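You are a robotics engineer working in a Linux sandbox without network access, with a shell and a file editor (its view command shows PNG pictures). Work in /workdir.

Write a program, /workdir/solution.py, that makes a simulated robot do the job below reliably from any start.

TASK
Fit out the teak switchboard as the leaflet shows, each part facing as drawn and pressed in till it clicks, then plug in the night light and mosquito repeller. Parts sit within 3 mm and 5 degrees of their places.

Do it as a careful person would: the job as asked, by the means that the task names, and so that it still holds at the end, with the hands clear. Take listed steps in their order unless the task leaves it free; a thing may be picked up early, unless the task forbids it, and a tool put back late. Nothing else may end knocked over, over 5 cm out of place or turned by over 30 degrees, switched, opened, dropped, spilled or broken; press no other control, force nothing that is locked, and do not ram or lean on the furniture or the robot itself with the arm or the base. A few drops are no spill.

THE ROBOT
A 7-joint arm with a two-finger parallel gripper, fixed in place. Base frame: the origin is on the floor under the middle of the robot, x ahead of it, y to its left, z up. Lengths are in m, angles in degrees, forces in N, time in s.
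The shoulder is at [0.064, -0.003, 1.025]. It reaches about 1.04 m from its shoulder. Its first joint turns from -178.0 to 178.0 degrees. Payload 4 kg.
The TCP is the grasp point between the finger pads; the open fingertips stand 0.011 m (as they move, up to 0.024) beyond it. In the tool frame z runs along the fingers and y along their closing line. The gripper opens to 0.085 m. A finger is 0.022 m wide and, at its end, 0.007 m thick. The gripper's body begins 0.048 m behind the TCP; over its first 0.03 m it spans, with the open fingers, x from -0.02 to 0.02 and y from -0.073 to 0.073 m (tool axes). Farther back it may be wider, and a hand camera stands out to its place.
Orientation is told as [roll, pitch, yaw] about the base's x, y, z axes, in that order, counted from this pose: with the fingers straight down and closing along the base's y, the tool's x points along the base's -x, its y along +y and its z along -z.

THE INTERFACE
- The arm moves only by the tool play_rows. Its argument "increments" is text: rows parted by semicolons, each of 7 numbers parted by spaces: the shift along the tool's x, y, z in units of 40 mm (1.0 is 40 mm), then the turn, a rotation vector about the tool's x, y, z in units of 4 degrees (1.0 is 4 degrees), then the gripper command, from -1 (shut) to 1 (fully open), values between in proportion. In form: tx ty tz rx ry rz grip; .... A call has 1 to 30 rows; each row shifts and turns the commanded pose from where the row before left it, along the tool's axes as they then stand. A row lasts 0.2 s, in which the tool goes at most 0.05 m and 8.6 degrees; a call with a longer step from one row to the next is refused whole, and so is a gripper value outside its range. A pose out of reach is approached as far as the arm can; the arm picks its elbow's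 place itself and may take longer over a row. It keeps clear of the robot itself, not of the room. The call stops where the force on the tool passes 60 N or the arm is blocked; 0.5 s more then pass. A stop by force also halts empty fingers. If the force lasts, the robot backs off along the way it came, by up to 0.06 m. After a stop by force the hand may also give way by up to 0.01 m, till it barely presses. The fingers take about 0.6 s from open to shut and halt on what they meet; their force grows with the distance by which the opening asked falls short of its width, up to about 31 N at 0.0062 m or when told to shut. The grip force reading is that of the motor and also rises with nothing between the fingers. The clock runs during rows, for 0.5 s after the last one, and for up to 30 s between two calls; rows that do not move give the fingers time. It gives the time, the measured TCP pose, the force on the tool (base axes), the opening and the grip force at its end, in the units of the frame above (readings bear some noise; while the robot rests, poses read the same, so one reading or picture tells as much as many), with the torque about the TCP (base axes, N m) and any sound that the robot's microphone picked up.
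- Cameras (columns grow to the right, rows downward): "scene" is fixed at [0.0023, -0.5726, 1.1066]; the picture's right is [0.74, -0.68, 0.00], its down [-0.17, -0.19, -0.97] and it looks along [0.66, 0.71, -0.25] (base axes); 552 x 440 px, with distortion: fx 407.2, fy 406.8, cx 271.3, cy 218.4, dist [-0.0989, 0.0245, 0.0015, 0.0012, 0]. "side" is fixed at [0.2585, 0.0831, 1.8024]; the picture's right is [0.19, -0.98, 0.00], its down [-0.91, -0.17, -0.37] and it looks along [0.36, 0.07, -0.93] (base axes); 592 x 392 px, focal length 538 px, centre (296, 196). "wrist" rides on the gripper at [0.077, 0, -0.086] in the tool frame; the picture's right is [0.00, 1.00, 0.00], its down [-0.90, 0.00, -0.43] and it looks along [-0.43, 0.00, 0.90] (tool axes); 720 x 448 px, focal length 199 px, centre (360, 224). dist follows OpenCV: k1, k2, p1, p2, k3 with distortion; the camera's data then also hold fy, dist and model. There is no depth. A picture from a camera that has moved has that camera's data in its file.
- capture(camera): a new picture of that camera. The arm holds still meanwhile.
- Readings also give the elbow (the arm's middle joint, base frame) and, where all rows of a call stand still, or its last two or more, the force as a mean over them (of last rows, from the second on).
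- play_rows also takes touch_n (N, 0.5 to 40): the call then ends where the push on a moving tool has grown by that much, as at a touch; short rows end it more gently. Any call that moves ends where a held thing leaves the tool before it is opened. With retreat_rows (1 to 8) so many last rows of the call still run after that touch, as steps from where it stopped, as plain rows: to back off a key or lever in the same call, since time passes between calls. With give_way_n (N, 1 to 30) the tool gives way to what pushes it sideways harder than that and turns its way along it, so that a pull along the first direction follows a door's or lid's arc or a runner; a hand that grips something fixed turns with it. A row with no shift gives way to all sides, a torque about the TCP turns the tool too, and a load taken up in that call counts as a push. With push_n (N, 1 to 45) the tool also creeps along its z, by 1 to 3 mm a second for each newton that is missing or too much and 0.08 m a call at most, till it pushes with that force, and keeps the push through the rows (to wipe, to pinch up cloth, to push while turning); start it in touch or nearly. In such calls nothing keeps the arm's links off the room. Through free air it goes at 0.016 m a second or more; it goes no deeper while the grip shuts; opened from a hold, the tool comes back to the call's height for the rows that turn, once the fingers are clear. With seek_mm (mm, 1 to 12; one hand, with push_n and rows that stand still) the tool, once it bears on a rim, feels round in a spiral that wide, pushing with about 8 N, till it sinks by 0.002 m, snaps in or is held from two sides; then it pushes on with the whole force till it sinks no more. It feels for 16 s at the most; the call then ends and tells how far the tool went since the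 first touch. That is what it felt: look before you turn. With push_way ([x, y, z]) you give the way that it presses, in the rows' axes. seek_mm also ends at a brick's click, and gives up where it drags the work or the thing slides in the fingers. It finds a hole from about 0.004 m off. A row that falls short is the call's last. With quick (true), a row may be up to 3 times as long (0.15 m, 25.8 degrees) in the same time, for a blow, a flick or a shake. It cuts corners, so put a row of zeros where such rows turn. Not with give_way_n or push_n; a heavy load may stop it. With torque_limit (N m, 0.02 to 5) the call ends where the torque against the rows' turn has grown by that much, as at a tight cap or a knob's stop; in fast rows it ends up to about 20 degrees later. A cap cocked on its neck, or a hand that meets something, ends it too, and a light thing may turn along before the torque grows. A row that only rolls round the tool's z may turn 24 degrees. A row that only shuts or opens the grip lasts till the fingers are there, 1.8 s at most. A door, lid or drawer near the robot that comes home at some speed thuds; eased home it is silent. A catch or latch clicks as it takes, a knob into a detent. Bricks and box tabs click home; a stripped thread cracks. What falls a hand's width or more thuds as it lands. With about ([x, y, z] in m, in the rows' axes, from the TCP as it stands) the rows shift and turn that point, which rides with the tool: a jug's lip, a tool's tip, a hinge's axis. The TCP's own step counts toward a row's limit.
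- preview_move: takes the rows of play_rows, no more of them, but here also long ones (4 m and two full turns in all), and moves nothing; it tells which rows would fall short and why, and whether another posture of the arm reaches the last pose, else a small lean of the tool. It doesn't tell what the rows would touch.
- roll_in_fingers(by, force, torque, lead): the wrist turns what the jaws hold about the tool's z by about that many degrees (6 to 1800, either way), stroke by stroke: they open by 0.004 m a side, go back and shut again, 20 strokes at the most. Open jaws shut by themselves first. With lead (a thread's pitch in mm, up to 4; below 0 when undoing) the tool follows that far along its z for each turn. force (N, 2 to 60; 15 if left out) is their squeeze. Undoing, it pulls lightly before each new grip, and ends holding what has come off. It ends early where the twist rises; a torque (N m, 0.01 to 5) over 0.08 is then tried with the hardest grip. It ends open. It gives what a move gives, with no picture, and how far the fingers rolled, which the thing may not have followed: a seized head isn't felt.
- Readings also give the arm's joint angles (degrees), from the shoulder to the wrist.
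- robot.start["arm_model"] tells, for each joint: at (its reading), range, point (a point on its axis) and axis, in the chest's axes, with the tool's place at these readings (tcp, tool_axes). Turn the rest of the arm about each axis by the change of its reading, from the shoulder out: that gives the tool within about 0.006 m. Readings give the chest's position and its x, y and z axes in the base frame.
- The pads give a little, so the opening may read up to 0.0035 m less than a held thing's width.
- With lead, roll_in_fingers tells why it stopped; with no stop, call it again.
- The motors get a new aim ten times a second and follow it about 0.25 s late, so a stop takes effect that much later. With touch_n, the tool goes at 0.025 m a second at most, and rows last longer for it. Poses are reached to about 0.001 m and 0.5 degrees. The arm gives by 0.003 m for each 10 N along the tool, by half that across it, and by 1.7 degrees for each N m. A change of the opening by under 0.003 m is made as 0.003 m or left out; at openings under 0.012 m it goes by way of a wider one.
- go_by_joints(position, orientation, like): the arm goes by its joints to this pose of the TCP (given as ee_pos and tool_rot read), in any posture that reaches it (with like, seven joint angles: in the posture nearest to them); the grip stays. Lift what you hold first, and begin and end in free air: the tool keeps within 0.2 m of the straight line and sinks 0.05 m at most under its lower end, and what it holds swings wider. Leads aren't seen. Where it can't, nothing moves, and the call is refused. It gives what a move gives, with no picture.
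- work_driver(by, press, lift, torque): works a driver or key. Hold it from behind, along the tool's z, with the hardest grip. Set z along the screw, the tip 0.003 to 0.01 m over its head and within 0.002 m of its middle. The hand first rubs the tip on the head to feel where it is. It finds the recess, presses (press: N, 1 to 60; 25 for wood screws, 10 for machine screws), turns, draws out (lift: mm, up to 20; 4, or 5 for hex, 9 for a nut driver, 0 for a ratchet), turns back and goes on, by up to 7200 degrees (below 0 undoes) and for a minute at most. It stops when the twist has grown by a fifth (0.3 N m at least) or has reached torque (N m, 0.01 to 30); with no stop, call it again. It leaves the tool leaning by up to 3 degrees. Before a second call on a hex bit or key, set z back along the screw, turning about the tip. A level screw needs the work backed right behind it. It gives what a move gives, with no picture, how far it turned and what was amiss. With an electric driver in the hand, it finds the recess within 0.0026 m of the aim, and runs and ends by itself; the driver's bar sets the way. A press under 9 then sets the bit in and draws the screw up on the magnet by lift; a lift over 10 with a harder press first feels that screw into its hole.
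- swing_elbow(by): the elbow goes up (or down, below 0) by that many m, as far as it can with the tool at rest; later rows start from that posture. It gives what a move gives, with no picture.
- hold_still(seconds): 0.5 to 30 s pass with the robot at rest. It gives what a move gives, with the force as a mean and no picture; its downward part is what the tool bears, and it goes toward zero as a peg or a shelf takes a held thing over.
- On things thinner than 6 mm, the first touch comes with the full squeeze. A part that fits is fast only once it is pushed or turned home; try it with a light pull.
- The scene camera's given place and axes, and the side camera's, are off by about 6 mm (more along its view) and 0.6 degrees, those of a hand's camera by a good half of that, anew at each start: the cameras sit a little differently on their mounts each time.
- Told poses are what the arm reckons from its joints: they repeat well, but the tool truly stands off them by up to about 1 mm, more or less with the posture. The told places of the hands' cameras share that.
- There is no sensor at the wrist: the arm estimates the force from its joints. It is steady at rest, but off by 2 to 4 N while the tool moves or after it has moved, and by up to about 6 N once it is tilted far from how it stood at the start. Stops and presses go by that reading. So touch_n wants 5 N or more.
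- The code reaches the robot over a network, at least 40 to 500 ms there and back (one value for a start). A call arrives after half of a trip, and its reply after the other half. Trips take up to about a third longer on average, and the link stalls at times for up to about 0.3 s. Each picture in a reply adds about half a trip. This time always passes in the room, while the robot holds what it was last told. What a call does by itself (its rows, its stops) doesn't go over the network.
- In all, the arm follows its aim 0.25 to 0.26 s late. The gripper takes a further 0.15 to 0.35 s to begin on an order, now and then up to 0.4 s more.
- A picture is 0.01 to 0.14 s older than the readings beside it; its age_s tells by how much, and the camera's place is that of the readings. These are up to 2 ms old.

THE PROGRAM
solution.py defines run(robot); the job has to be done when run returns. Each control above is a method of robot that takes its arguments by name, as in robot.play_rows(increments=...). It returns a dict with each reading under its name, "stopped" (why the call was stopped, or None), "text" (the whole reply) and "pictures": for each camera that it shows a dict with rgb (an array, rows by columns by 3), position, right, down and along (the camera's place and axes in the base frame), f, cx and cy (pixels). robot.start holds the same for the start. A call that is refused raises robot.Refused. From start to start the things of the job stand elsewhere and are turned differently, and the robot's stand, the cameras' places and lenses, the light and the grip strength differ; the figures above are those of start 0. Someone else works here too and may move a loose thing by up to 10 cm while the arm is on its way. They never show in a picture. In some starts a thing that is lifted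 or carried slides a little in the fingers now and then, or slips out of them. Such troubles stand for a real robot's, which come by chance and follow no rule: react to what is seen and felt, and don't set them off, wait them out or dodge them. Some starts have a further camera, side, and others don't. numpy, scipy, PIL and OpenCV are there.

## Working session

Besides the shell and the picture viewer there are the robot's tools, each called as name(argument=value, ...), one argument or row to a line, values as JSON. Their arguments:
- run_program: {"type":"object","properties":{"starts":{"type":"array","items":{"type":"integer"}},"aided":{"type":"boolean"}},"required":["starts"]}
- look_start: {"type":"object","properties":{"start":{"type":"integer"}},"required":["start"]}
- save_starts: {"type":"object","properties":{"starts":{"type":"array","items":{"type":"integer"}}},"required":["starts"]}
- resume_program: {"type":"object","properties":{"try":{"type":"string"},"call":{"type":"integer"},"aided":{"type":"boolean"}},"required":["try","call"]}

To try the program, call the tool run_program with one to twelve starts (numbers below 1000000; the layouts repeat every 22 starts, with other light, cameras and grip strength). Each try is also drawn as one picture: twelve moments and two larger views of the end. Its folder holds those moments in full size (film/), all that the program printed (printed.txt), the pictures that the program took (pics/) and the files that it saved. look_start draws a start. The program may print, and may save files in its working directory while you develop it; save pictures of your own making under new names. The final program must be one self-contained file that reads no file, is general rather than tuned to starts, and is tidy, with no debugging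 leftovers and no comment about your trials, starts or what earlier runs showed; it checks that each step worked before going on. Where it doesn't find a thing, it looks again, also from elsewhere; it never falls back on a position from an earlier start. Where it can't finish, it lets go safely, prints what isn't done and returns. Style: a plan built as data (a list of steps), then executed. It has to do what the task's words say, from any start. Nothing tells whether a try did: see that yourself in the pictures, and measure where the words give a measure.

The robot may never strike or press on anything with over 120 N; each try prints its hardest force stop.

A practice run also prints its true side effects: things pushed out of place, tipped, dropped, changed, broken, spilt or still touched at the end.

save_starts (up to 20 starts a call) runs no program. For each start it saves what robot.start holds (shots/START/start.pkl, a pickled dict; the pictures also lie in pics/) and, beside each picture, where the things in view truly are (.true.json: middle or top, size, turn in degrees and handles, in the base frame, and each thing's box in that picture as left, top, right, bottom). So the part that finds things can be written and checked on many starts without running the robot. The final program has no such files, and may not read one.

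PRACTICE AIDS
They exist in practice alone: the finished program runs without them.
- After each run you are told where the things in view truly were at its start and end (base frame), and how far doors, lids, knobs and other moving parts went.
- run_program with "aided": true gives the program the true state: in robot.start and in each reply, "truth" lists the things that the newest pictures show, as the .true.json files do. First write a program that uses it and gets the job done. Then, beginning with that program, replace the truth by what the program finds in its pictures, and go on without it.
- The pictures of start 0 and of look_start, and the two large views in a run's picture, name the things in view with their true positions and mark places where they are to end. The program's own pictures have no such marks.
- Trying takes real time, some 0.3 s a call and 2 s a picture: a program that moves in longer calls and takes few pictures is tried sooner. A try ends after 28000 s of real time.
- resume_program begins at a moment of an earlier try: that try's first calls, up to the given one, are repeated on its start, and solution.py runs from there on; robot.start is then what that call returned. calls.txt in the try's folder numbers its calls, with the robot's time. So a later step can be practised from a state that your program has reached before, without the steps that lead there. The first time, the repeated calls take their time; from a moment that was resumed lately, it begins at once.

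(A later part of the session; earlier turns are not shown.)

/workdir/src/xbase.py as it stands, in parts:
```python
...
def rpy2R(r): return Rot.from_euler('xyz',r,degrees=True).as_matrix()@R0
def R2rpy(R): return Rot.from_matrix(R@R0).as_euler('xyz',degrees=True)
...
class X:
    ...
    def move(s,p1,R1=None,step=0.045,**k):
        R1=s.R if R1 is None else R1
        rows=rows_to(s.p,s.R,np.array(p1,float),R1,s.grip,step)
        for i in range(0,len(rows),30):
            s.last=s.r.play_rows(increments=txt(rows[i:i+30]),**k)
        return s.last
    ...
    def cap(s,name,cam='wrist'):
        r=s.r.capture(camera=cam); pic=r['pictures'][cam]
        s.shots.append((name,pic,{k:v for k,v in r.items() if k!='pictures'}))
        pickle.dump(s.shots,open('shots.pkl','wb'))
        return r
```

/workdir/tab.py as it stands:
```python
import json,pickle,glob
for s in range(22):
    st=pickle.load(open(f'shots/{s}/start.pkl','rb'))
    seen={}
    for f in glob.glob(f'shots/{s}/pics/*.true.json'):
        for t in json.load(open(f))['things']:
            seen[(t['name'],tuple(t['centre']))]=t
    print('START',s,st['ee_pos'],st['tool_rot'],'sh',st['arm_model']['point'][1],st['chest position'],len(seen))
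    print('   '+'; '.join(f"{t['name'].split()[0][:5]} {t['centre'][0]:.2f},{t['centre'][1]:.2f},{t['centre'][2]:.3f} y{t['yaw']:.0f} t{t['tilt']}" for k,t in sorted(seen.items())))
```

```bash
cd /workdir; ls -R runs/004_start2 | head -60; head -30 runs/004_start2/printed.txt | cut -c1-400; cat runs/004_start2/calls.txt | cut -c1-200
```

```text
runs/004_start2:
calls.txt
film
film.png
pics
printed.txt
shots.pkl
solution.py

runs/004_start2/film:
00_0s.png
01_0s.png
02_5s.png
03_5s.png
04_5s.png
05_11s.png
06_11s.png
07_14s.png
08_14s.png
09_14s.png
10_14s.png
11_14s.png

runs/004_start2/pics:
000_scene.json
000_scene.png
000_side.json
000_side.png
000_wrist.json
000_wrist.png
002_wrist.json
002_wrist.png
005_wrist.json
005_wrist.png
007_wrist.json
007_wrist.png
009_wrist.json
009_wrist.png
012_wrist.json
012_wrist.png
014_wrist.json
014_wrist.png
015_scene.json
015_scene.png
/workdir/runs/004_start2 True 2 3.13.15 (main, Aug  5 2026, 12:25:43) [GCC 15.3.0]
['Refused', 'start']
dict_keys(['stopped', 'text', 'time_s', 'ee_pos', 'tool_rot', 'contact_force', 'wrist_torque', 'opening', 'finger_force', 'joint angles', 'elbow', "joints allow a turn about the tool's z of", 'chest position', 'chest axes', 'truth', 'pictures']) []
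time_s: 2.7
ee_pos: [0.5504, 0.1398, 1.0512]
tool_rot: [0.0, -20.1, 0.1]
contact_force: [-0.7, -0.4, 0.2]
wrist_torque: [0.1, -0.11, 0.22]
opening: 0.0851
finger_force: 0.1
joint angles: [66.6, 23.5, 67.8, 93.3, -23.8, 58.2, -175.2]
elbow: [0.1369, 0.155, 1.408]
joints allow a turn about the tool's z of: [30.0, -360.0]
chest position: [0.0001, 0.0, 1.0248]
chest axes: [[1.0, 0.0, 0.0], [0.0, 1.0, 0.0], [0.0, 0.0, 1.0]]
dict_keys(['stopped', 'text', 'taken', 'truth', 'pictures'])
taken
time_s: 5.1
ee_pos: [0.6993, 0.1389, 0.9782]
tool_rot: [-0.1, -29.7, -0.2]
contact_force: [-2.2, 0.4, -0.1]
wrist_torque: [-0.17, -0.36, 0.15]
opening: 0.0851
finger_force: 0.0
joint angles: [49.3, 41.9, 60.3, 85.1, -46.6, 46.1, -160.8]
elbow: [0.2519, 0.2111, 1.3339]
joints allow a turn about the tool's z of: [20.0, -360.0]
chest position: [0.0001, 0.0, 1.0248]
chest axes: [[1.0, 0.0, 0.0], [0.0, 1.0, 0.0], [0.0, 0.0, 1.0]]
time_s: 6.9
1 2.7 s play_rows
2 3.1 s capture
3 5.1 s play_rows
4 5.5 s capture
5 6.9 s play_rows
6 7.2 s capture
7 8.7 s play_rows
8 9.1 s capture
9 10.7 s play_rows
10 11.0 s capture
11 13.1 s play_rows
12 13.5 s capture
13 14.1 s capture
```

```bash
cd /workdir; cat > grid.py <<'E'
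import sys
from PIL import Image
# usage: grid.py out scale cols files...
out,sc,cols=sys.argv[1],float(sys.argv[2]),int(sys.argv[3]); fs=sys.argv[4:]
ims=[]
for f in fs:
    crop=None
    if ':' in f: f,c=f.split(':'); crop=tuple(map(int,c.split(',')))
    im=Image.open(f).convert('RGB')
    if crop: im=im.crop(crop)
    ims.append(im.resize((int(im.width*sc),int(im.height*sc)),Image.BICUBIC))
w=max(i.width for i in ims); h=max(i.height for i in ims)
W=Image.new('RGB',(w*cols,h*((len(ims)+cols-1)//cols)))
for k,i in enumerate(ims): W.paste(i,((k%cols)*w,(k//cols)*h))
W.save(out)
E
d=runs/004_start2/pics; python3 grid.py v/a.png 1 2 $d/002_wrist.png $d/005_wrist.png $d/007_wrist.png $d/009_wrist.png $d/012_wrist.png $d/015_scene.png
```

```text
(no output)
```

View /workdir/v/a.png

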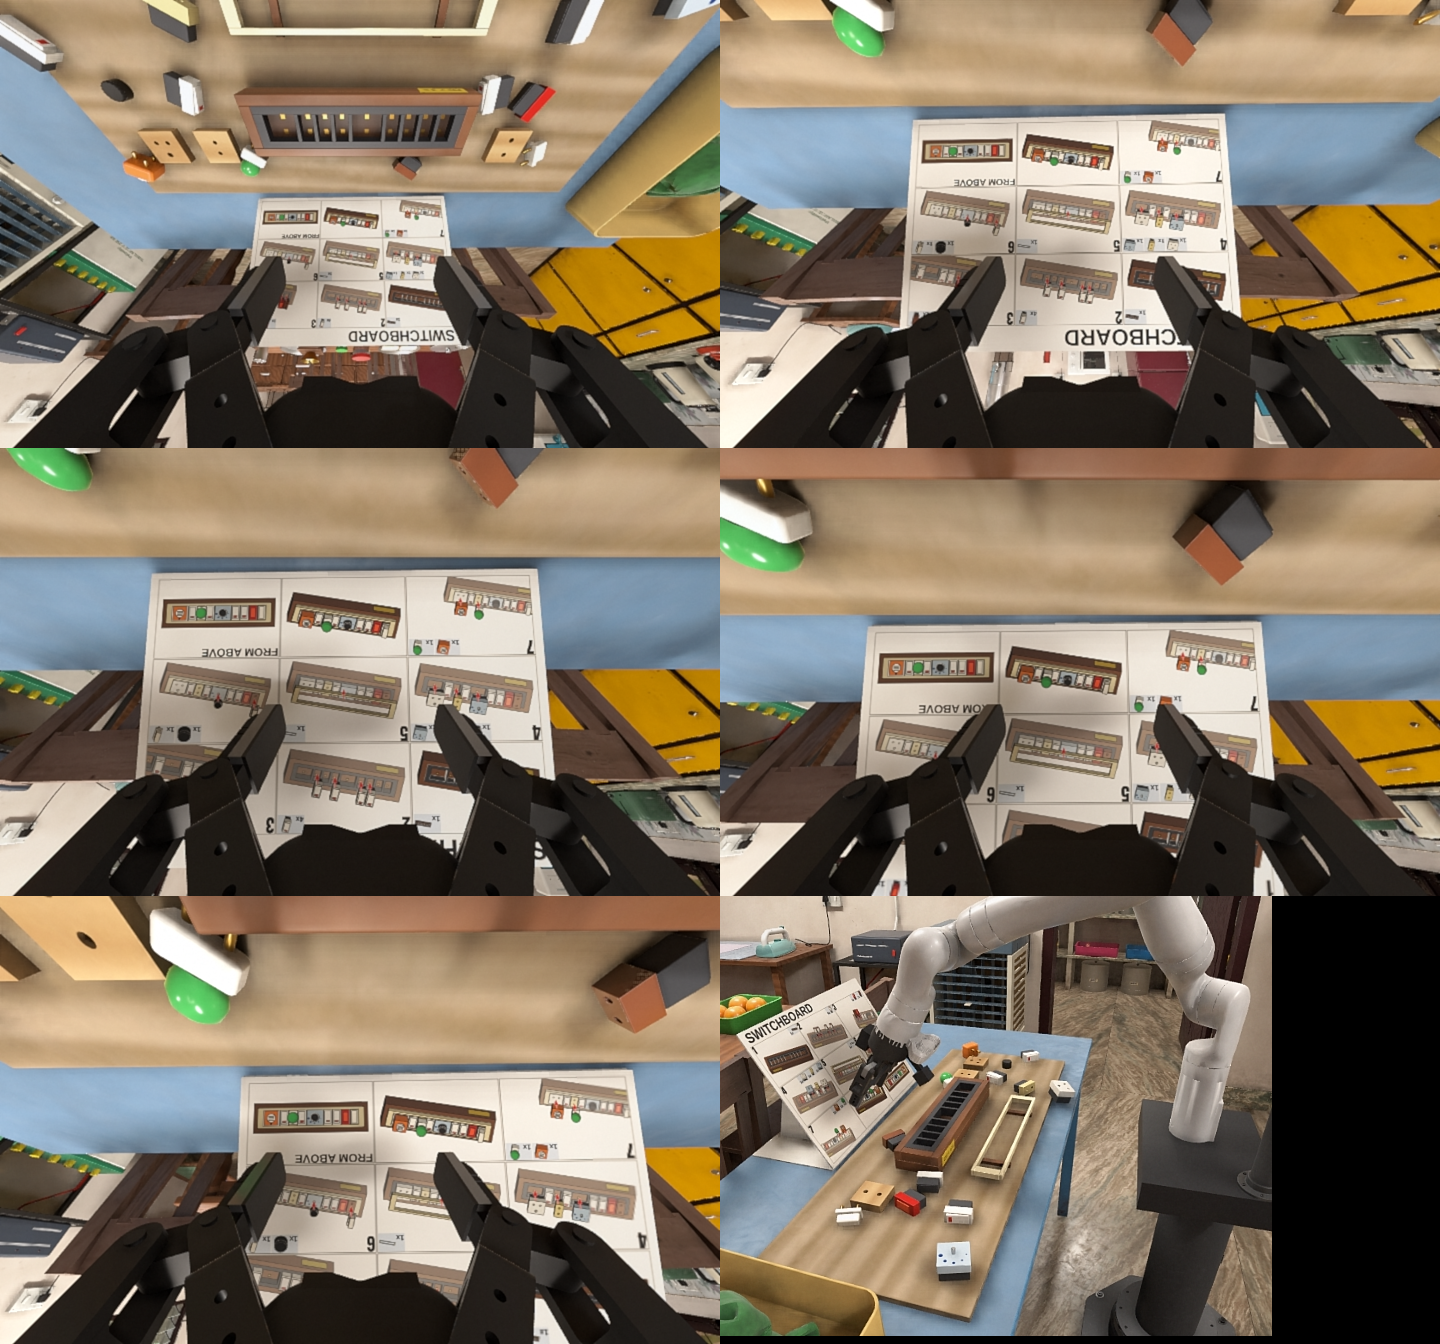

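```bash
cd /workdir; python3 -c "
import pickle
S=pickle.load(open('runs/004_start2/shots.pkl','rb'))
for n,p,r in S:
    for t in r['truth']:
        if 'leaf' in t['name']: print(n,t)
print(S[0][2]['truth'][0]); print({k:v for k,v in S[1][1].items() if k!='rgb'})
for s in range(0,22,3):
    st=pickle.load(open(f'shots/{s}/start.pkl','rb')); p=st['pictures']['wrist']; print(s,st['joint angles'],p['f'],p['cx'],p['cy'],p['rgb'].shape, p.get('dist'), list(st['pictures']))
"
```

```text
l0 {'name': 'leaflet', 'centre': [0.831, 0.123, 0.868], 'size': [0.42, 0.193, 0.265], 'yaw': -89.0, 'tilt': 0, 'foot_top_z': [0.735, 1.0]}
l1 {'name': 'leaflet', 'centre': [0.831, 0.123, 0.868], 'size': [0.42, 0.193, 0.265], 'yaw': -89.0, 'tilt': 0, 'foot_top_z': [0.735, 1.0]}
l2 {'name': 'leaflet', 'centre': [0.831, 0.123, 0.868], 'size': [0.42, 0.193, 0.265], 'yaw': -89.0, 'tilt': 0, 'foot_top_z': [0.735, 1.0]}
l3 {'name': 'leaflet', 'centre': [0.831, 0.123, 0.868], 'size': [0.42, 0.193, 0.265], 'yaw': -89.0, 'tilt': 0, 'foot_top_z': [0.735, 1.0]}
l4 {'name': 'leaflet', 'centre': [0.831, 0.123, 0.868], 'size': [0.42, 0.193, 0.265], 'yaw': -89.0, 'tilt': 0, 'foot_top_z': [0.735, 1.0]}
s {'name': 'leaflet', 'centre': [0.831, 0.123, 0.868], 'size': [0.42, 0.193, 0.265], 'yaw': -89.0, 'tilt': 0, 'foot_top_z': [0.735, 1.0]}
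{'name': 'rocker module', 'centre': [0.452, 0.4, 0.758], 'size': [0.023, 0.045, 0.04], 'yaw': -81.0, 'tilt': 90, 'foot_top_z': [0.747, 0.77]}
{'position': array([0.5904, 0.1402, 1.0152]), 'right': array([ 4.e-03,  1.e+00, -9.e-04]), 'down': array([ 0.5685, -0.0016,  0.8227]), 'along': array([ 0.8226, -0.0039, -0.5686]), 'f': 199.0, 'cx': 360.0, 'cy': 224.0, 'age_s': 0.043}
0 [50.4, 17.2, -0.8, 92.9, 0.3, 69.8, 128.7] 199.0 360.0 224.0 (448, 720, 3) None ['scene', 'wrist', 'side']
3 [14.9, 27.8, -25.0, 74.3, 11.5, 80.4, 140.7] 199.0 360.0 224.0 (448, 720, 3) None ['scene', 'wrist', 'side']
6 [5.4, 28.1, 42.0, 76.6, -18.6, 82.2, -144.3] 199.0 360.0 224.0 (448, 720, 3) None ['scene', 'wrist', 'side']
9 [-13.5, 28.1, 29.8, 80.2, -14.0, 75.3, -136.1] 199.0 360.0 224.0 (448, 720, 3) None ['scene', 'wrist', 'side']
12 [125.2, -43.5, 78.9, 88.6, 43.2, 98.6, 137.7] 199.0 360.0 224.0 (448, 720, 3) None ['scene', 'wrist', 'side']
15 [8.2, 12.0, 26.5, 90.6, -5.4, 78.6, -161.2] 199.0 360.0 224.0 (448, 720, 3) None ['scene', 'wrist', 'side']
18 [124.2, -40.9, 82.5, 93.8, 40.6, 91.9, 137.6] 199.0 360.0 224.0 (448, 720, 3) None ['scene', 'wrist', 'side']
21 [10.3, 14.0, -29.7, 89.8, 7.3, 78.0, 139.3] 199.0 360.0 224.0 (448, 720, 3) None ['scene', 'wrist', 'side']
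```

```bash
cd /workdir; python3 -c "
import pickle,numpy as np
S=pickle.load(open('runs/004_start2/shots.pkl','rb'))
def hit(p,u,v,z):
    d=p['along']+p['right']*(u-p['cx'])/p['f']+p['down']*(v-p['cy'])/p['f']
    return p['position']+d*(z-p['position'][2])/d[2]
p=S[0][1]; print(hit(p,261,197,.735),hit(p,445,195,.735),hit(p,250,347,1.0),hit(p,455,344,1.0))
p=S[2][1]; print(hit(p,153,125,.735),hit(p,537,121,.735))
"
cat > src/xarm.py <<'E'
class Kin:
    def __init__(s,start):
        m=start['arm_model']; c=np.array(start['chest position'])
        s.q0=np.radians(m['at']); s.lim=np.radians(m['range'])
        s.pt=np.array(m['point'])+c; s.ax=np.array(m['axis']); s.ax/=np.linalg.norm(s.ax,axis=1)[:,None]
        s.p0=np.array(start['ee_pos']); s.R0=rpy2R(start['tool_rot'])
    def fk(s,q):
        R=np.eye(3); t=np.zeros(3); P=[];A=[]
        for i in range(7):
            P.append(R@s.pt[i]+t); A.append(R@s.ax[i])
            Ri=Rot.from_rotvec(s.ax[i]*(q[i]-s.q0[i])).as_matrix()
            t=R@(s.pt[i]-Ri@s.pt[i])+t; R=R@Ri
        return R@s.p0+t,R@s.R0,np.array(P),np.array(A)
    def ik(s,p,R,q=None):
        if q is None:
            az=np.arctan2(p[1],p[0]-0.06); q=np.array([az,.6,0,1.4,0,1.0,0])
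        q=q.copy()
        for it in range(80):
            pp,RR,P,A=s.fk(q)
            e=np.r_[p-pp,0.3*Rot.from_matrix(R@RR.T).as_rotvec()]
            J=np.vstack([np.cross(A,pp-P).T,0.3*A.T])
            Ji=J.T@np.linalg.inv(J@J.T+1e-4*np.eye(6))
            g=np.zeros(7); g[2]=-0.3*q[2]
            dq=Ji@e+(np.eye(7)-Ji@J)@g*(it<60)
            q=np.clip(q+dq*min(1,0.3/max(1e-9,abs(dq).max())),s.lim[:,0],s.lim[:,1])
        return q,np.linalg.norm(e)
def goj(x,p,R):
    if not hasattr(x,'kin'): x.kin=Kin(x.r.start)
    q,e=x.kin.ik(np.array(p,float),R)
    try:
        x.last=x.r.go_by_joints(position=[float(v) for v in p],orientation=[float(v) for v in R2rpy(R)],like=[float(v) for v in np.degrees(q)])
        print('goj',np.round(p,3),np.round(np.degrees(q)),round(e,4),x.last['joint angles'],x.last['ee_pos'],x.last['tool_rot'],x.last['time_s'],x.last['stopped'])
    except x.r.Refused as ex: print('refused',ex)
    return x.last
def tool(az,tilt=0,spin=0):
    "tool z tilted toward azimuth az; tool x towards az at spin 0"
    return Rot.from_euler('ZYZ',[az,-tilt,spin],degrees=True).as_matrix()@np.diag([1.,-1,-1])
E
cat src/xbase.py src/xarm.py - > solution.py <<'E'
def run(robot):
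    x=X(robot)
    r=goj(x,[0.55,0.14,1.05],tool(0,0)); print(r['text'])
    x.cap('top')
    b=np.array([0.7345,0.123,0.735]); a=np.radians(30); up=np.array([np.sin(a),0,np.cos(a)]); n=np.array([-np.cos(a),0,np.sin(a)])
    x.move([0.65,0.123,0.98],tool(0,50)); x.cap('all')
    for j,h in enumerate([0.19,0.10,0.045]):
        for i,y in enumerate([0.135,0,-0.135] if j%2==0 else [-0.135,0,0.135]):
            x.move(b+up*h+n*(0.045 if j<2 else 0.04)+[0,y,0],tool(0,50 if j<2 else 60)); print(x.last['ee_pos'],x.last['joint angles'],x.last['stopped'])
            x.cap(f'p{j}{i}')
E
```

```text
[ 0.73853133 -0.08963725  0.735     ] [0.73168429 0.33893576 0.735     ] [ 0.91972035 -0.08456902  1.        ] [0.89863134 0.33093434 1.        ]
[ 0.73611829 -0.09615709  0.735     ] [0.729627   0.33946137 0.735     ]
```

run_program(
  starts=[2],
  aided=true,
)

```text
start 2: the program ran to its end; ended at 32 s after 22 calls; force stops 0; side effects: none; picture: runs/005_start2/film.png
truly, at the start (base frame, m): rocker module middle [0.452, 0.4, 0.758], turned -81.0 degrees; rocker module middle [0.529, 0.339, 0.758], turned 102.0 degrees; rocker module middle [0.529, -0.114, 0.758], turned -116.0 degrees; rocker module middle [0.477, -0.281, 0.758], turned -52.0 degrees; fuse module middle [0.644, 0.232, 0.758], turned 147.0 degrees; indicator module middle [0.539, 0.398, 0.758], turned -111.0 degrees; fan regulator module middle [0.422, 0.511, 0.77], turned 20.0 degrees; two-pin module middle [0.45, -0.08, 0.758], turned -27.0 degrees; three-pin module middle [0.357, -0.074, 0.76], turned -54.0 degrees; cover frame middle [0.437, 0.14, 0.761], turned -90.0 degrees; porcelain fuse carrier middle [0.623, 0.455, 0.758], turned 112.0 degrees; regulator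 cap middle [0.526, -0.212, 0.756], turned -27.0 degrees; night light middle [0.633, -0.052, 0.761], turned 143.0 degrees; mosquito repeller middle [0.642, -0.251, 0.767], turned -31.0 degrees; teak switch case middle [0.567, 0.14, 0.769], turned -90.0 degrees; switchboard work board middle [0.547, 0.14, 0.749], turned -90.0 degrees
truly, at the end (base frame, m): rocker module middle [0.452, 0.4, 0.758], turned -81.0 degrees; rocker module middle [0.529, 0.339, 0.758], turned 102.0 degrees; rocker module middle [0.529, -0.114, 0.758], turned -116.0 degrees; rocker module middle [0.477, -0.281, 0.758], turned -52.0 degrees; fuse module middle [0.644, 0.232, 0.758], turned 147.0 degrees; indicator module middle [0.539, 0.398, 0.758], turned -111.0 degrees; fan regulator module middle [0.422, 0.511, 0.77], turned 20.0 degrees; two-pin module middle [0.45, -0.08, 0.758], turned -27.0 degrees; three-pin module middle [0.357, -0.074, 0.76], turned -54.0 degrees; cover frame middle [0.437, 0.14, 0.761], turned -90.0 degrees; porcelain fuse carrier middle [0.623, 0.455, 0.758], turned 112.0 degrees; regulator cap middle [0.526, -0.212, 0.756], turned -27.0 degrees; night light middle [0.633, -0.052, 0.761], turned 143.0 degrees; mosquito repeller middle [0.642, -0.251, 0.767], turned -31.0 degrees; leaflet middle [0.831, 0.123, 0.868], turned -89.0 degrees; teak switch case middle [0.567, 0.14, 0.769], turned -90.0 degrees
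goj [0.55 0.14 1.05] [ 16.  28.   0.  69.   0.  83. -16.] 0.0 [15.1, 27.9, -1.1, 68.9, 0.3, 83.1, -15.9] [0.5495, 0.1403, 1.0498] [-0.2, 0.0, -179.8] 7.0 None
time_s: 7.0
ee_pos: [0.5495, 0.1403, 1.0498]
tool_rot: [-0.2, 0.0, -179.8]
contact_force: [-0.5, -0.5, -0.4]
wrist_torque: [0.04, -0.22, 0.09]
opening: 0.0851
finger_force: 0.1
joint angles: [15.1, 27.9, -1.1, 68.9, 0.3, 83.1, -15.9]
elbow: [0.2519, 0.046, 1.397]
chest position: [0.0001, 0.0, 1.0248]
chest axes: [[1.0, 0.0, 0.0], [0.0, 1.0, 0.0], [0.0, 0.0, 1.0]]
[0.7912, 0.2583, 0.924] [42.5, 48.7, 27.4, 81.3, 24.4, 9.3, -54.6] None
[0.7899, 0.1241, 0.9213] [27.5, 43.1, 22.0, 92.6, 28.4, -2.9, -46.7] None
[0.7905, -0.0128, 0.9225] [3.7, 40.4, 8.0, 95.0, 44.0, -7.1, -46.0] None
[0.7462, -0.0118, 0.8444] [14.2, 47.2, 23.9, 106.8, 30.0, -26.3, -39.2] None
[0.7449, 0.1225, 0.8441] [35.1, 49.7, 30.9, 103.8, 15.8, -17.8, -41.5] None
[0.7457, 0.258, 0.8449] [51.6, 55.4, 37.3, 92.8, 3.7, -4.5, -44.2] None
[0.7222, 0.2587, 0.7945] [62.5, 69.2, 47.8, 101.7, -9.0, -23.4, -48.4] None
[0.7216, 0.1229, 0.7935] [47.8, 66.9, 45.7, 113.5, 3.6, -43.8, -50.1] None
[0.7219, -0.0113, 0.7935] [30.3, 66.9, 47.0, 116.8, 17.3, -58.3, -50.2] None
```

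```bash
cd /workdir; cat > leaf.py <<'E'
import pickle,numpy as np,cv2,sys
S={n:p for n,p,r in pickle.load(open('runs/005_start2/shots.pkl','rb'))}
b=np.array([0.7335,0.123,0.735]); a=np.radians(33.5); up=np.array([np.sin(a),0,np.cos(a)]); rt=np.array([0.015,-1,0])
def warp(p,u0,u1,h0,h1,res=0.00022):
    U,H=np.meshgrid(np.arange(u0,u1,res),np.arange(h1,h0,-res))
    P=b+U[...,None]*rt+H[...,None]*up-p['position']
    z=P@p['along']
    return cv2.remap(p['rgb'],(P@p['right']/z*p['f']+p['cx']).astype('f'),(P@p['down']/z*p['f']+p['cy']).astype('f'),cv2.INTER_CUBIC)
rows=[]
for j,(h0,h1) in enumerate([(0.19,0.29),(0.10,0.2),(0.005,0.105)]):
    r=[]
    for i,u in enumerate([-0.135,0,0.135]):
        r.append(warp(S[f'p{j}{i if j%2==0 else 2-i}'],u-0.07,u+0.07,h0,h1)[:450,:630])
    rows.append(np.hstack(r))
cv2.imwrite('v/a.png',np.vstack(rows)[...,::-1])
E
python3 leaf.py
```

```text
(no output)
```

View /workdir/v/a.png

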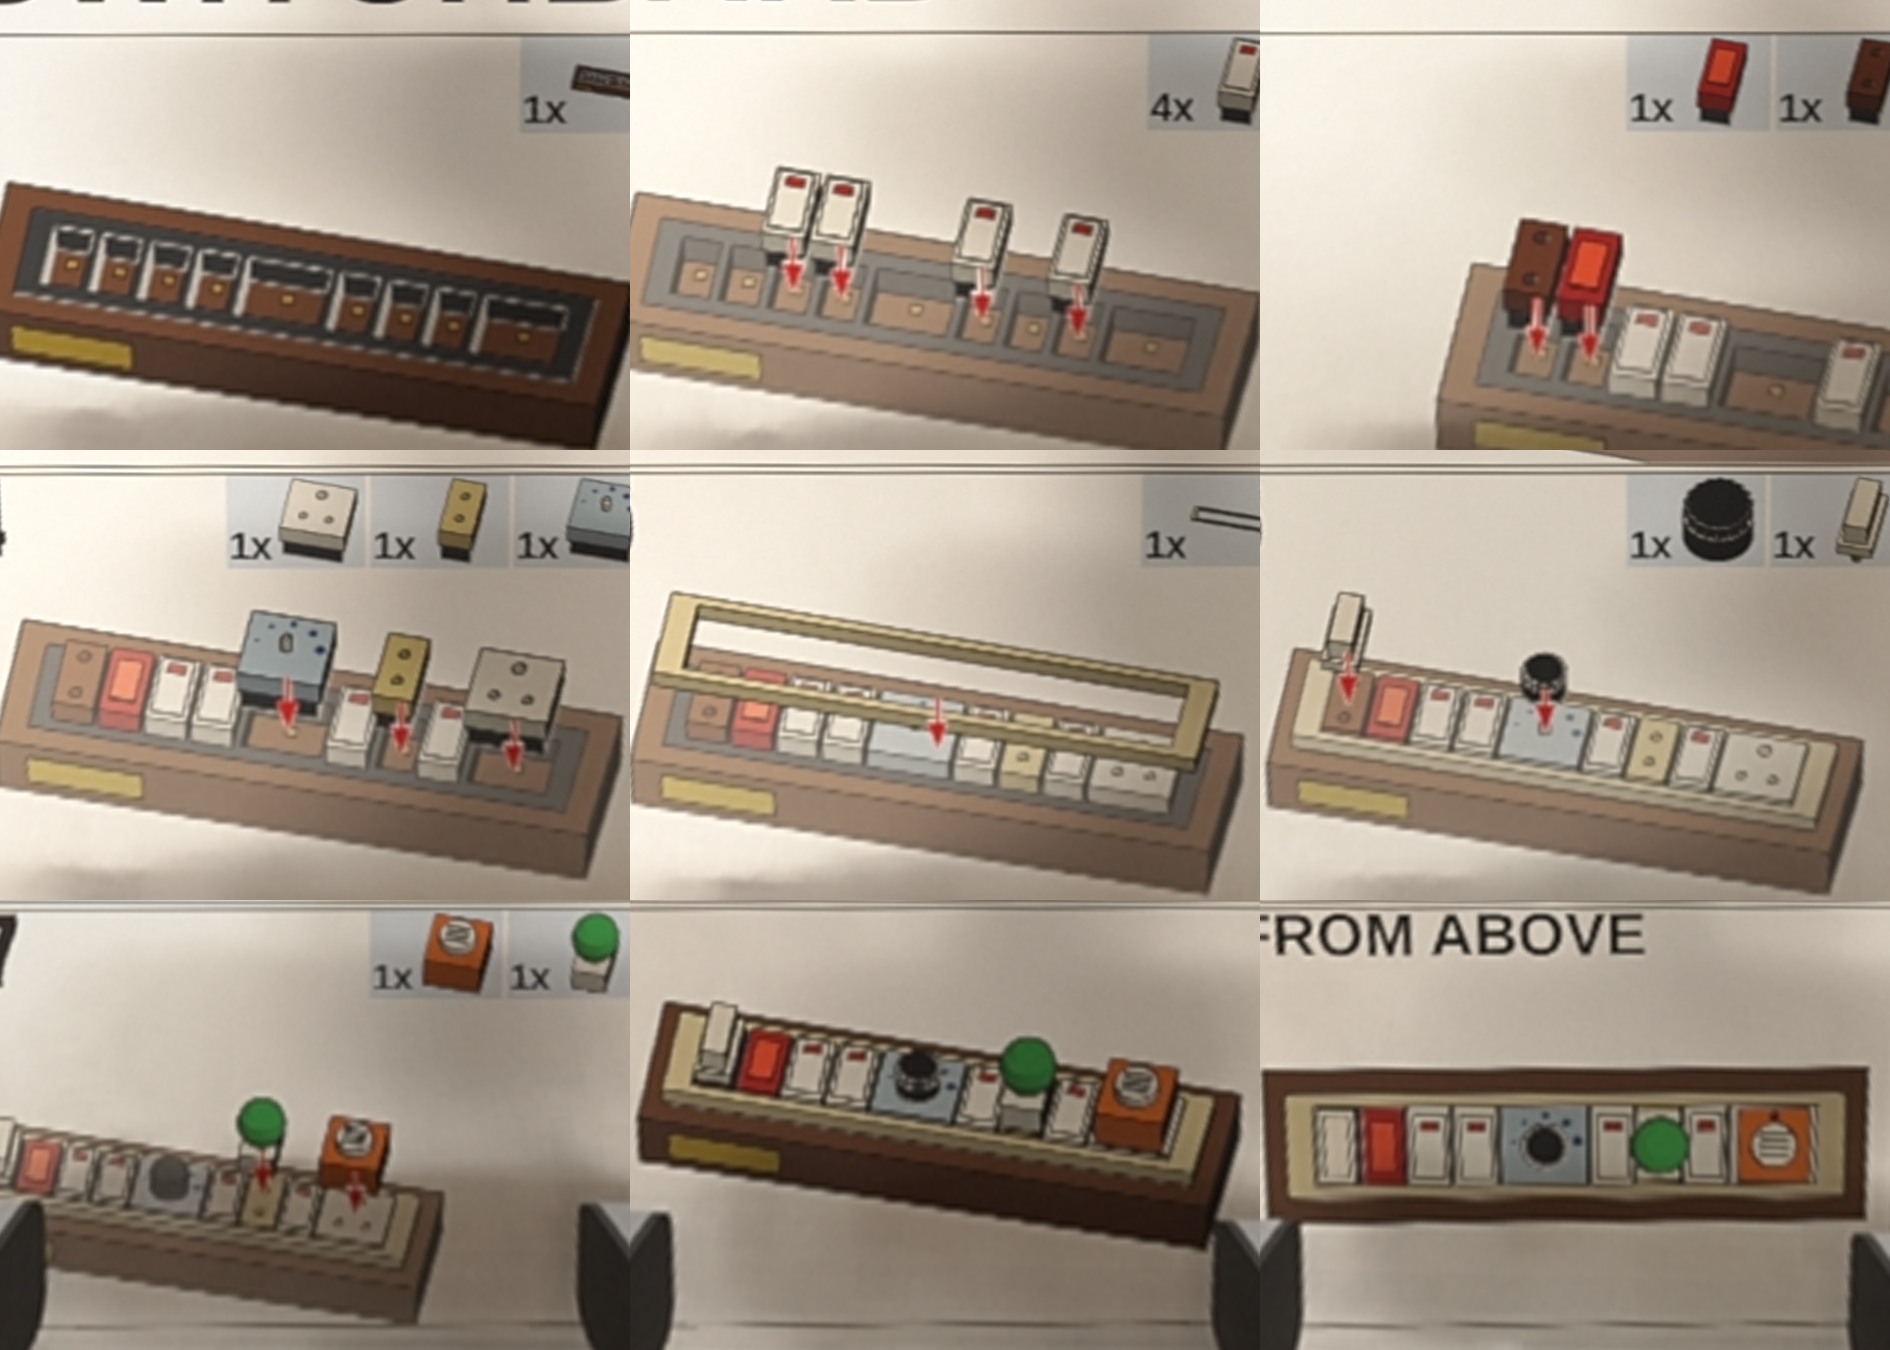

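```bash
cd /workdir
cat src/xbase.py src/xarm.py - > solution.py <<'E'
def run(robot):
    x=X(robot)
    T=robot.start['truth']
    fr=[t for t in T if t['name']=='cover frame'][0]
    az=fr['yaw']+90; a=np.radians(az); e=np.array([np.cos(a),np.sin(a),0]); l=np.array([-np.sin(a),np.cos(a),0])
    c=np.array(fr['centre'])+0.11*e; c[2]=0.747
    up=np.array([0,0,1.])
    goj(x,c-0.06*e+0.30*up,tool(az,0)); x.cap('top')
    for i,s in enumerate([0.36,0.24,0.12,0,-0.12,-0.24,-0.36]):
        x.move(c-0.06*e+s*l+0.14*up,tool(az,0)); x.cap(f'sv{i}')
    for i,(sp,ti,s) in enumerate([(90,0,-0.1),(90,0,0.0),(90,-25,0.03),(-90,0,0.1),(-90,0,0.0),(-90,-25,-0.03),(0,25,0),(0,0,0),(0,-20,0),(45,0,0),(135,0,0)]):
        p=c+0.02*e+s*l+0.1*up
        if sp==0: p=p-0.02*e
        goj(x,p+0.08*up,tool(az+sp,ti)); x.move(p); x.cap(f'case{i}'); x.move(p+0.08*up)
    seen={}
    for t in T+x.shots[0][2]['truth']: seen[(t['name'],round(t['centre'][0],2),round(t['centre'][1],2))]=t
    parts=[t for t in seen.values() if max(t['size'])<0.1]
    for j,t in enumerate(parts):
        p=np.array(t['centre']); rad=np.degrees(np.arctan2(p[1],p[0]))
        for i,sp in enumerate([-120,-40,40,120]):
            d=np.radians(rad+sp); dv=np.array([np.cos(d),np.sin(d),0])
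            tp=p-0.04*dv; tp[2]=0.835
            if abs((tp-c)@l)<0.33 and (p+0.1*dv-c)@e>0.2: continue
            if (p+0.1*dv-c)@l>0.5: tp[2]=0.87
            if i==0: 
                x.move(x.p+[0,0,0.92-x.p[2]]); goj(x,[tp[0],tp[1],0.92],tool(rad+sp,-10))
            x.move(tp,tool(rad+sp,-10)); x.cap(f"{t['name'].split()[0]}{j}_{i}")
E
```

```text
(no output)
```

run_program(
  starts=[11,8],
  aided=true,
)

```text
start 11: the program ran to its end; ended at 367 s after 188 calls; force stops 0; side effects: none; picture: runs/006_start11/film.png
truly, at the start (base frame, m): rocker module middle [0.501, 0.53, 0.758], turned -79.0 degrees; rocker module middle [0.581, 0.391, 0.758], turned -148.0 degrees; rocker module middle [0.477, -0.135, 0.767], turned -90.0 degrees; rocker module middle [0.412, 0.117, 0.754], turned -166.0 degrees; fuse module middle [0.726, 0.177, 0.758], turned -64.0 degrees; indicator module middle [0.477, 0.355, 0.766], turned -90.0 degrees; fan regulator module middle [0.486, 0.465, 0.77], turned -90.0 degrees; two-pin module middle [0.477, -0.075, 0.765], turned -90.0 degrees; three-pin module middle [0.549, -0.11, 0.765], turned 80.0 degrees; cover frame middle [0.487, 0.14, 0.761], turned -90.0 degrees; porcelain fuse carrier middle [0.625, 0.545, 0.758], turned 44.0 degrees; regulator cap middle [0.482, -0.26, 0.756], turned -177.0 degrees; night light middle [0.659, -0.105, 0.782], turned -90.0 degrees; mosquito repeller middle [0.622, -0.337, 0.756], turned -91.0 degrees; teak switch case middle [0.617, 0.14, 0.769], turned -90.0 degrees; switchboard work board middle [0.597, 0.14, 0.749], turned -90.0 degrees
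truly, at the end (base frame, m): rocker module middle [0.501, 0.53, 0.758], turned -79.0 degrees; rocker module middle [0.581, 0.391, 0.758], turned -148.0 degrees; rocker module middle [0.477, -0.135, 0.767], turned -90.0 degrees; rocker module middle [0.412, 0.117, 0.754], turned -166.0 degrees; fuse module middle [0.726, 0.177, 0.758], turned -64.0 degrees; indicator module middle [0.477, 0.355, 0.766], turned -90.0 degrees; fan regulator module middle [0.486, 0.465, 0.77], turned -90.0 degrees; two-pin module middle [0.477, -0.075, 0.765], turned -90.0 degrees; three-pin module middle [0.549, -0.11, 0.765], turned 80.0 degrees; cover frame middle [0.487, 0.14, 0.761], turned -90.0 degrees; porcelain fuse carrier middle [0.625, 0.545, 0.758], turned 44.0 degrees; regulator cap middle [0.482, -0.26, 0.756], turned -177.0 degrees; night light middle [0.659, -0.105, 0.782], turned -90.0 degrees; mosquito repeller middle [0.622, -0.337, 0.756], turned -91.0 degrees; kulfi stand middle [0.613, -0.26, 0.528], turned -90.0 degrees; kulfi work board middle [0.618, -0.3, 0.473], turned -90.0 degrees
.5972, 0.1397, 0.9265] [-0.2, -20.0, 179.9] 68.8 None
goj [0.617 0.14  0.927] [14. 41. -0. 68. -0. 71. 31.] 0.0 [13.7, 41.4, -0.8, 67.8, 0.7, 71.0, 30.5] [0.6166, 0.1401, 0.9271] [0.0, -0.3, -134.9] 73.9 None
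goj [0.617 0.14  0.927] [ 14.  41.  -0.  68.   0.  71. 121.] 0.0 [13.4, 41.3, -1.1, 68.1, 0.7, 70.5, 120.6] [0.6173, 0.1402, 0.9271] [0.1, 0.0, -45.0] 81.5 None
goj [0.49  0.568 0.92 ] [  49.   61.    0.   30.   -8.   84. -122.] 0.0 [49.4, 60.7, 1.1, 30.4, -9.5, 83.5, -121.4] [0.4896, 0.5679, 0.9195] [-0.1, -10.1, 106.9] 97.4 None
goj [0.578 0.431 0.92 ] [  36.   53.    0.   48.   -9.   75. -120.] 0.0 [36.8, 52.4, 2.7, 48.0, -10.8, 74.4, -118.9] [0.5781, 0.4309, 0.9192] [-0.3, -9.9, 94.0] 121.1 None
goj [ 0.506 -0.107  0.92 ] [ -20.   25.    0.  101.  -12.   51. -109.] 0.0 [-18.6, 24.9, 1.7, 100.5, -12.5, 51.2, -108.1] [0.5053, -0.1072, 0.9197] [0.2, -9.9, 44.3] 142.7 None
goj [0.422 0.156 0.92 ] [  16.   17.    0.  113.  -12.   45. -112.] 0.0 [15.4, 17.1, -1.0, 113.0, -12.0, 45.5, -112.1] [0.422, 0.1555, 0.92] [0.1, -10.2, 76.1] 164.9 None
goj [0.737 0.215 0.92 ] [  14.   61.    0.   30.   -9.   84. -120.] 0.0 [13.7, 61.3, -0.7, 29.1, -7.9, 84.7, -119.9] [0.738, 0.215, 0.9197] [0.0, -9.8, 73.7] 186.6 None
goj [0.472 0.395 0.92 ] [  39.   37.    0.   78.  -10.   60. -118.] 0.0 [39.9, 37.4, 1.5, 78.1, -10.9, 59.5, -116.9] [0.4727, 0.3945, 0.9193] [-0.1, -10.1, 96.7] 210.1 None
goj [0.477 0.504 0.92 ] [  46.   49.    0.   55.   -9.   71. -120.] 0.0 [46.4, 49.0, 0.1, 55.0, -9.0, 70.8, -120.0] [0.4758, 0.5038, 0.9208] [0.0, -10.0, 103.8] 232.7 None
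goj [ 0.502 -0.044  0.92 ] [ -12.   23.    0.  104.  -12.   49. -110.] 0.0 [-9.6, 23.0, 3.2, 103.4, -13.3, 50.1, -108.1] [0.5019, -0.0431, 0.9205] [0.1, -9.9, 51.1] 254.4 None
goj [ 0.575 -0.08   0.92 ] [ -14.   32.    0.   88.  -11.   56. -111.] 0.0 [-13.5, 31.8, 1.0, 88.2, -11.3, 55.7, -111.1] [0.5756, -0.0799, 0.9202] [-0.2, -10.0, 48.6] 275.5 None
refused it found no way there; nothing moved
goj [ 0.516 -0.239  0.92 ] [ -33.   31.    0.   89.  -11.   56. -109.] 0.0 [-32.7, 31.5, 1.0, 88.9, -11.6, 56.2, -108.4] [0.5159, -0.2395, 0.9198] [0.2, -10.0, 31.8] 310.6 None
goj [ 0.684 -0.074  0.92 ] [ -11.   46.    0.   62.  -10.   68. -115.] 0.0 [-11.2, 45.9, 0.0, 61.3, -9.5, 68.5, -114.6] [0.6847, -0.074, 0.92] [0.0, -9.9, 51.1] 333.0 None
goj [ 0.656 -0.316  0.92 ] [ -32.   54.    0.   46.   -9.   76. -114.] 0.0 [-31.9, 53.5, 0.4, 45.8, -9.4, 76.3, -114.4] [0.6563, -0.3159, 0.9198] [-0.2, -9.9, 31.6] 356.5 None

start 8: the program ran to its end; ended at 395 s after 190 calls; force stops 0; side effects: none; picture: runs/006_start8/film.png
truly, at the start (base frame, m): rocker module middle [0.321, 0.586, 0.758], turned -115.0 degrees; rocker module middle [0.272, 0.557, 0.758], turned -119.0 degrees; rocker module middle [0.68, 0.065, 0.767], turned -45.0 degrees; rocker module middle [0.734, 0.026, 0.758], turned -138.0 degrees; fuse module middle [0.399, 0.525, 0.758], turned -120.0 degrees; indicator module middle [0.375, 0.43, 0.758], turned -67.0 degrees; fan regulator module middle [0.342, 0.495, 0.77], turned 55.0 degrees; two-pin module middle [0.638, 0.107, 0.765], turned -45.0 degrees; three-pin module middle [0.733, 0.174, 0.765], turned 77.0 degrees; cover frame middle [0.493, 0.266, 0.761], turned -45.0 degrees; porcelain fuse carrier middle [0.435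, 0.631, 0.758], turned -111.0 degrees; regulator cap middle [0.764, -0.067, 0.756], turned 147.0 degrees; night light middle [0.589, 0.037, 0.749], turned -135.0 degrees; mosquito repeller middle [0.855, 0.09, 0.767], turned 14.0 degrees
truly, at the end (base frame, m): rocker module middle [0.321, 0.586, 0.758], turned -115.0 degrees; rocker module middle [0.272, 0.557, 0.758], turned -119.0 degrees; rocker module middle [0.68, 0.065, 0.767], turned -45.0 degrees; rocker module middle [0.734, 0.026, 0.758], turned -138.0 degrees; fuse module middle [0.399, 0.525, 0.758], turned -120.0 degrees; indicator module middle [0.375, 0.43, 0.758], turned -67.0 degrees; fan regulator module middle [0.342, 0.495, 0.77], turned 55.0 degrees; two-pin module middle [0.638, 0.107, 0.765], turned -45.0 degrees; three-pin module middle [0.733, 0.174, 0.765], turned 77.0 degrees; cover frame middle [0.493, 0.266, 0.761], turned -45.0 degrees; porcelain fuse carrier middle [0.435, 0.631, 0.758], turned -111.0 degrees; regulator cap middle [0.764, -0.067, 0.756], turned 147.0 degrees; night light middle [0.589, 0.037, 0.749], turned -135.0 degrees; mosquito repeller middle [0.855, 0.09, 0.767], turned 14.0 degrees; kulfi stand middle [0.865, 0.073, 0.528], turned -45.0 degrees; teak switch case middle [0.585, 0.358, 0.769], turned -45.0 degrees
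] 65.7 None
goj [0.571 0.344 0.927] [34. 47. -0. 56.  0. 77. 11.] 0.0 [34.1, 47.3, 0.6, 56.1, -0.5, 76.4, 11.5] [0.5706, 0.3445, 0.9271] [0.0, 0.1, -134.9] 71.5 None
refused it found no way there; nothing moved
goj [0.585 0.358 0.927] [34. 51. -0. 49.  0. 80. 56.] 0.0 [33.6, 50.8, -1.4, 49.2, 1.0, 80.0, 55.2] [0.5848, 0.3581, 0.9264] [-0.1, 0.0, -90.1] 80.0 None
goj [0.585 0.358 0.927] [ 34.  51.  -0.  49.  -0.  80. 146.] 0.0 [33.2, 50.8, -2.1, 49.3, 1.5, 79.9, 145.1] [0.5852, 0.3574, 0.927] [0.2, 0.1, -0.1] 88.1 None
goj [0.3  0.62 0.92] [  65.   51.    0.   51.   -9.   73. -121.] 0.0 [65.1, 50.8, 1.0, 51.5, -9.9, 72.3, -120.7] [0.3001, 0.62, 0.9196] [0.1, -10.2, 121.2] 105.9 None
goj [0.25 0.59 0.92] [  68.   44.    0.   65.   -9.   65. -121.] 0.0 [68.7, 43.9, 1.4, 65.1, -10.1, 65.9, -119.7] [0.2499, 0.5902, 0.9203] [0.0, -9.8, 124.3] 131.6 None
goj [0.697 0.101 0.92 ] [   5.   48.    0.   57.   -9.   70. -117.] 0.0 [5.5, 47.9, 1.7, 57.4, -10.6, 70.0, -115.5] [0.6964, 0.1015, 0.9197] [-0.2, -10.0, 65.8] 155.5 None
goj [0.753 0.061 0.92 ] [   1.   57.    0.   37.   -9.   80. -118.] 0.0 [0.9, 57.2, -0.5, 38.0, -8.3, 79.9, -117.9] [0.7522, 0.061, 0.9203] [-0.2, -10.0, 62.2] 179.9 None
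goj [0.384 0.562 0.92 ] [  56.   48.    0.   57.   -9.   70. -121.] 0.0 [56.1, 48.0, 0.3, 56.9, -8.9, 69.6, -120.5] [0.3839, 0.562, 0.9206] [-0.2, -10.0, 112.8] 204.8 None
goj [0.362 0.468 0.92 ] [  52.   36.    0.   81.  -10.   58. -119.] 0.0 [53.3, 35.6, 1.5, 81.3, -10.9, 58.2, -117.7] [0.362, 0.4681, 0.9201] [0.1, -10.0, 109.0] 228.8 None
goj [0.325 0.531 0.92 ] [  59.   40.    0.   72.   -9.   62. -120.] 0.0 [58.6, 40.4, -0.8, 72.2, -8.7, 62.2, -120.1] [0.3253, 0.5314, 0.9198] [0.0, -9.9, 115.4] 252.4 None
goj [0.652 0.144 0.92 ] [   9.   43.    0.   67.  -10.   65. -116.] 0.0 [10.2, 42.8, 1.8, 67.3, -10.7, 65.4, -115.1] [0.6524, 0.1448, 0.9207] [-0.2, -9.8, 69.8] 275.8 None
goj [0.744 0.212 0.92 ] [  13.   63.    0.   26.   -9.   86. -120.] 0.0 [13.6, 62.9, 0.4, 25.7, -8.8, 86.6, -119.8] [0.7443, 0.2125, 0.9196] [0.0, -9.7, 73.4] 299.9 None
refused it found no way there; nothing moved
goj [ 0.787 -0.034  0.92 ] [  -7.   67.    0.   15.   -9.   92. -119.] 0.0 [-6.6, 66.9, -0.7, 16.8, -8.0, 91.3, -119.2] [0.7867, -0.0343, 0.9203] [-0.2, -10.0, 55.1] 343.0 None
goj [0.607 0.073 0.92 ] [   3.   35.    0.   82.  -10.   59. -114.] 0.0 [3.4, 35.2, 1.4, 81.9, -11.2, 58.4, -113.0] [0.6069, 0.0727, 0.9206] [-0.2, -10.0, 63.8] 371.3 None
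refused it found no way there; nothing moved
```

```bash
cd /workdir; cat > dv.py <<'E'
import pickle,numpy as np,cv2
def load(run):
    return {n:(p,r) for n,p,r in pickle.load(open(f'runs/{run}/shots.pkl','rb'))}
def proj(p,P):
    d=np.asarray(P)-p['position']; z=d@p['along']
    return np.stack([d@p['right']/z*p['f']+p['cx'],d@p['down']/z*p['f']+p['cy']],-1)
def crop(p,P,half=60,sc=3):
    u,v=proj(p,P); M=np.array([[sc,0,sc*(half-u)],[0,sc,sc*(half-v)]])
    return cv2.warpAffine(p['rgb'],M,(2*half*sc,2*half*sc),flags=cv2.INTER_CUBIC)
def grid(ims,cols,out='v/a.png'):
    h=max(i.shape[0] for i in ims); w=max(i.shape[1] for i in ims)
    W=np.zeros((h*((len(ims)+cols-1)//cols),w*cols,3),np.uint8)
    for k,i in enumerate(ims): W[(k//cols)*h:(k//cols)*h+i.shape[0],(k%cols)*w:(k%cols)*w+i.shape[1]]=i
    cv2.imwrite(out,W[...,::-1])
E
python3 -c "
from dv import *
S=load('006_start11'); print(list(S))
grid([S[k][0]['rgb'] for k in ['top','sv0','sv3','sv5','case1','case6']],2)
"
```

```text
['top', 'sv0', 'sv1', 'sv2', 'sv3', 'sv4', 'sv5', 'sv6', 'case0', 'case1', 'case2', 'case3', 'case4', 'case5', 'case6', 'case7', 'case8', 'case9', 'case10', 'rocker0_0', 'rocker0_1', 'rocker0_2', 'rocker0_3', 'rocker1_0', 'rocker1_1', 'rocker1_2', 'rocker1_3', 'rocker2_0', 'rocker2_1', 'rocker2_2', 'rocker2_3', 'rocker3_0', 'rocker3_1', 'rocker3_2', 'rocker3_3', 'fuse4_0', 'fuse4_2', 'fuse4_3', 'indicator5_0', 'indicator5_1', 'indicator5_2', 'indicator5_3', 'fan6_0', 'fan6_1', 'fan6_2', 'fan6_3', 'two-pin7_0', 'two-pin7_1', 'two-pin7_2', 'two-pin7_3', 'three-pin8_0', 'three-pin8_1', 'three-pin8_2', 'three-pin8_3', 'porcelain9_0', 'porcelain9_1', 'porcelain9_2', 'porcelain9_3', 'regulator10_0', 'regulator10_1', 'regulator10_2', 'regulator10_3', 'night11_0', 'night11_1', 'night11_2',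 'night11_3', 'mosquito12_0', 'mosquito12_1', 'mosquito12_2', 'mosquito12_3']
```

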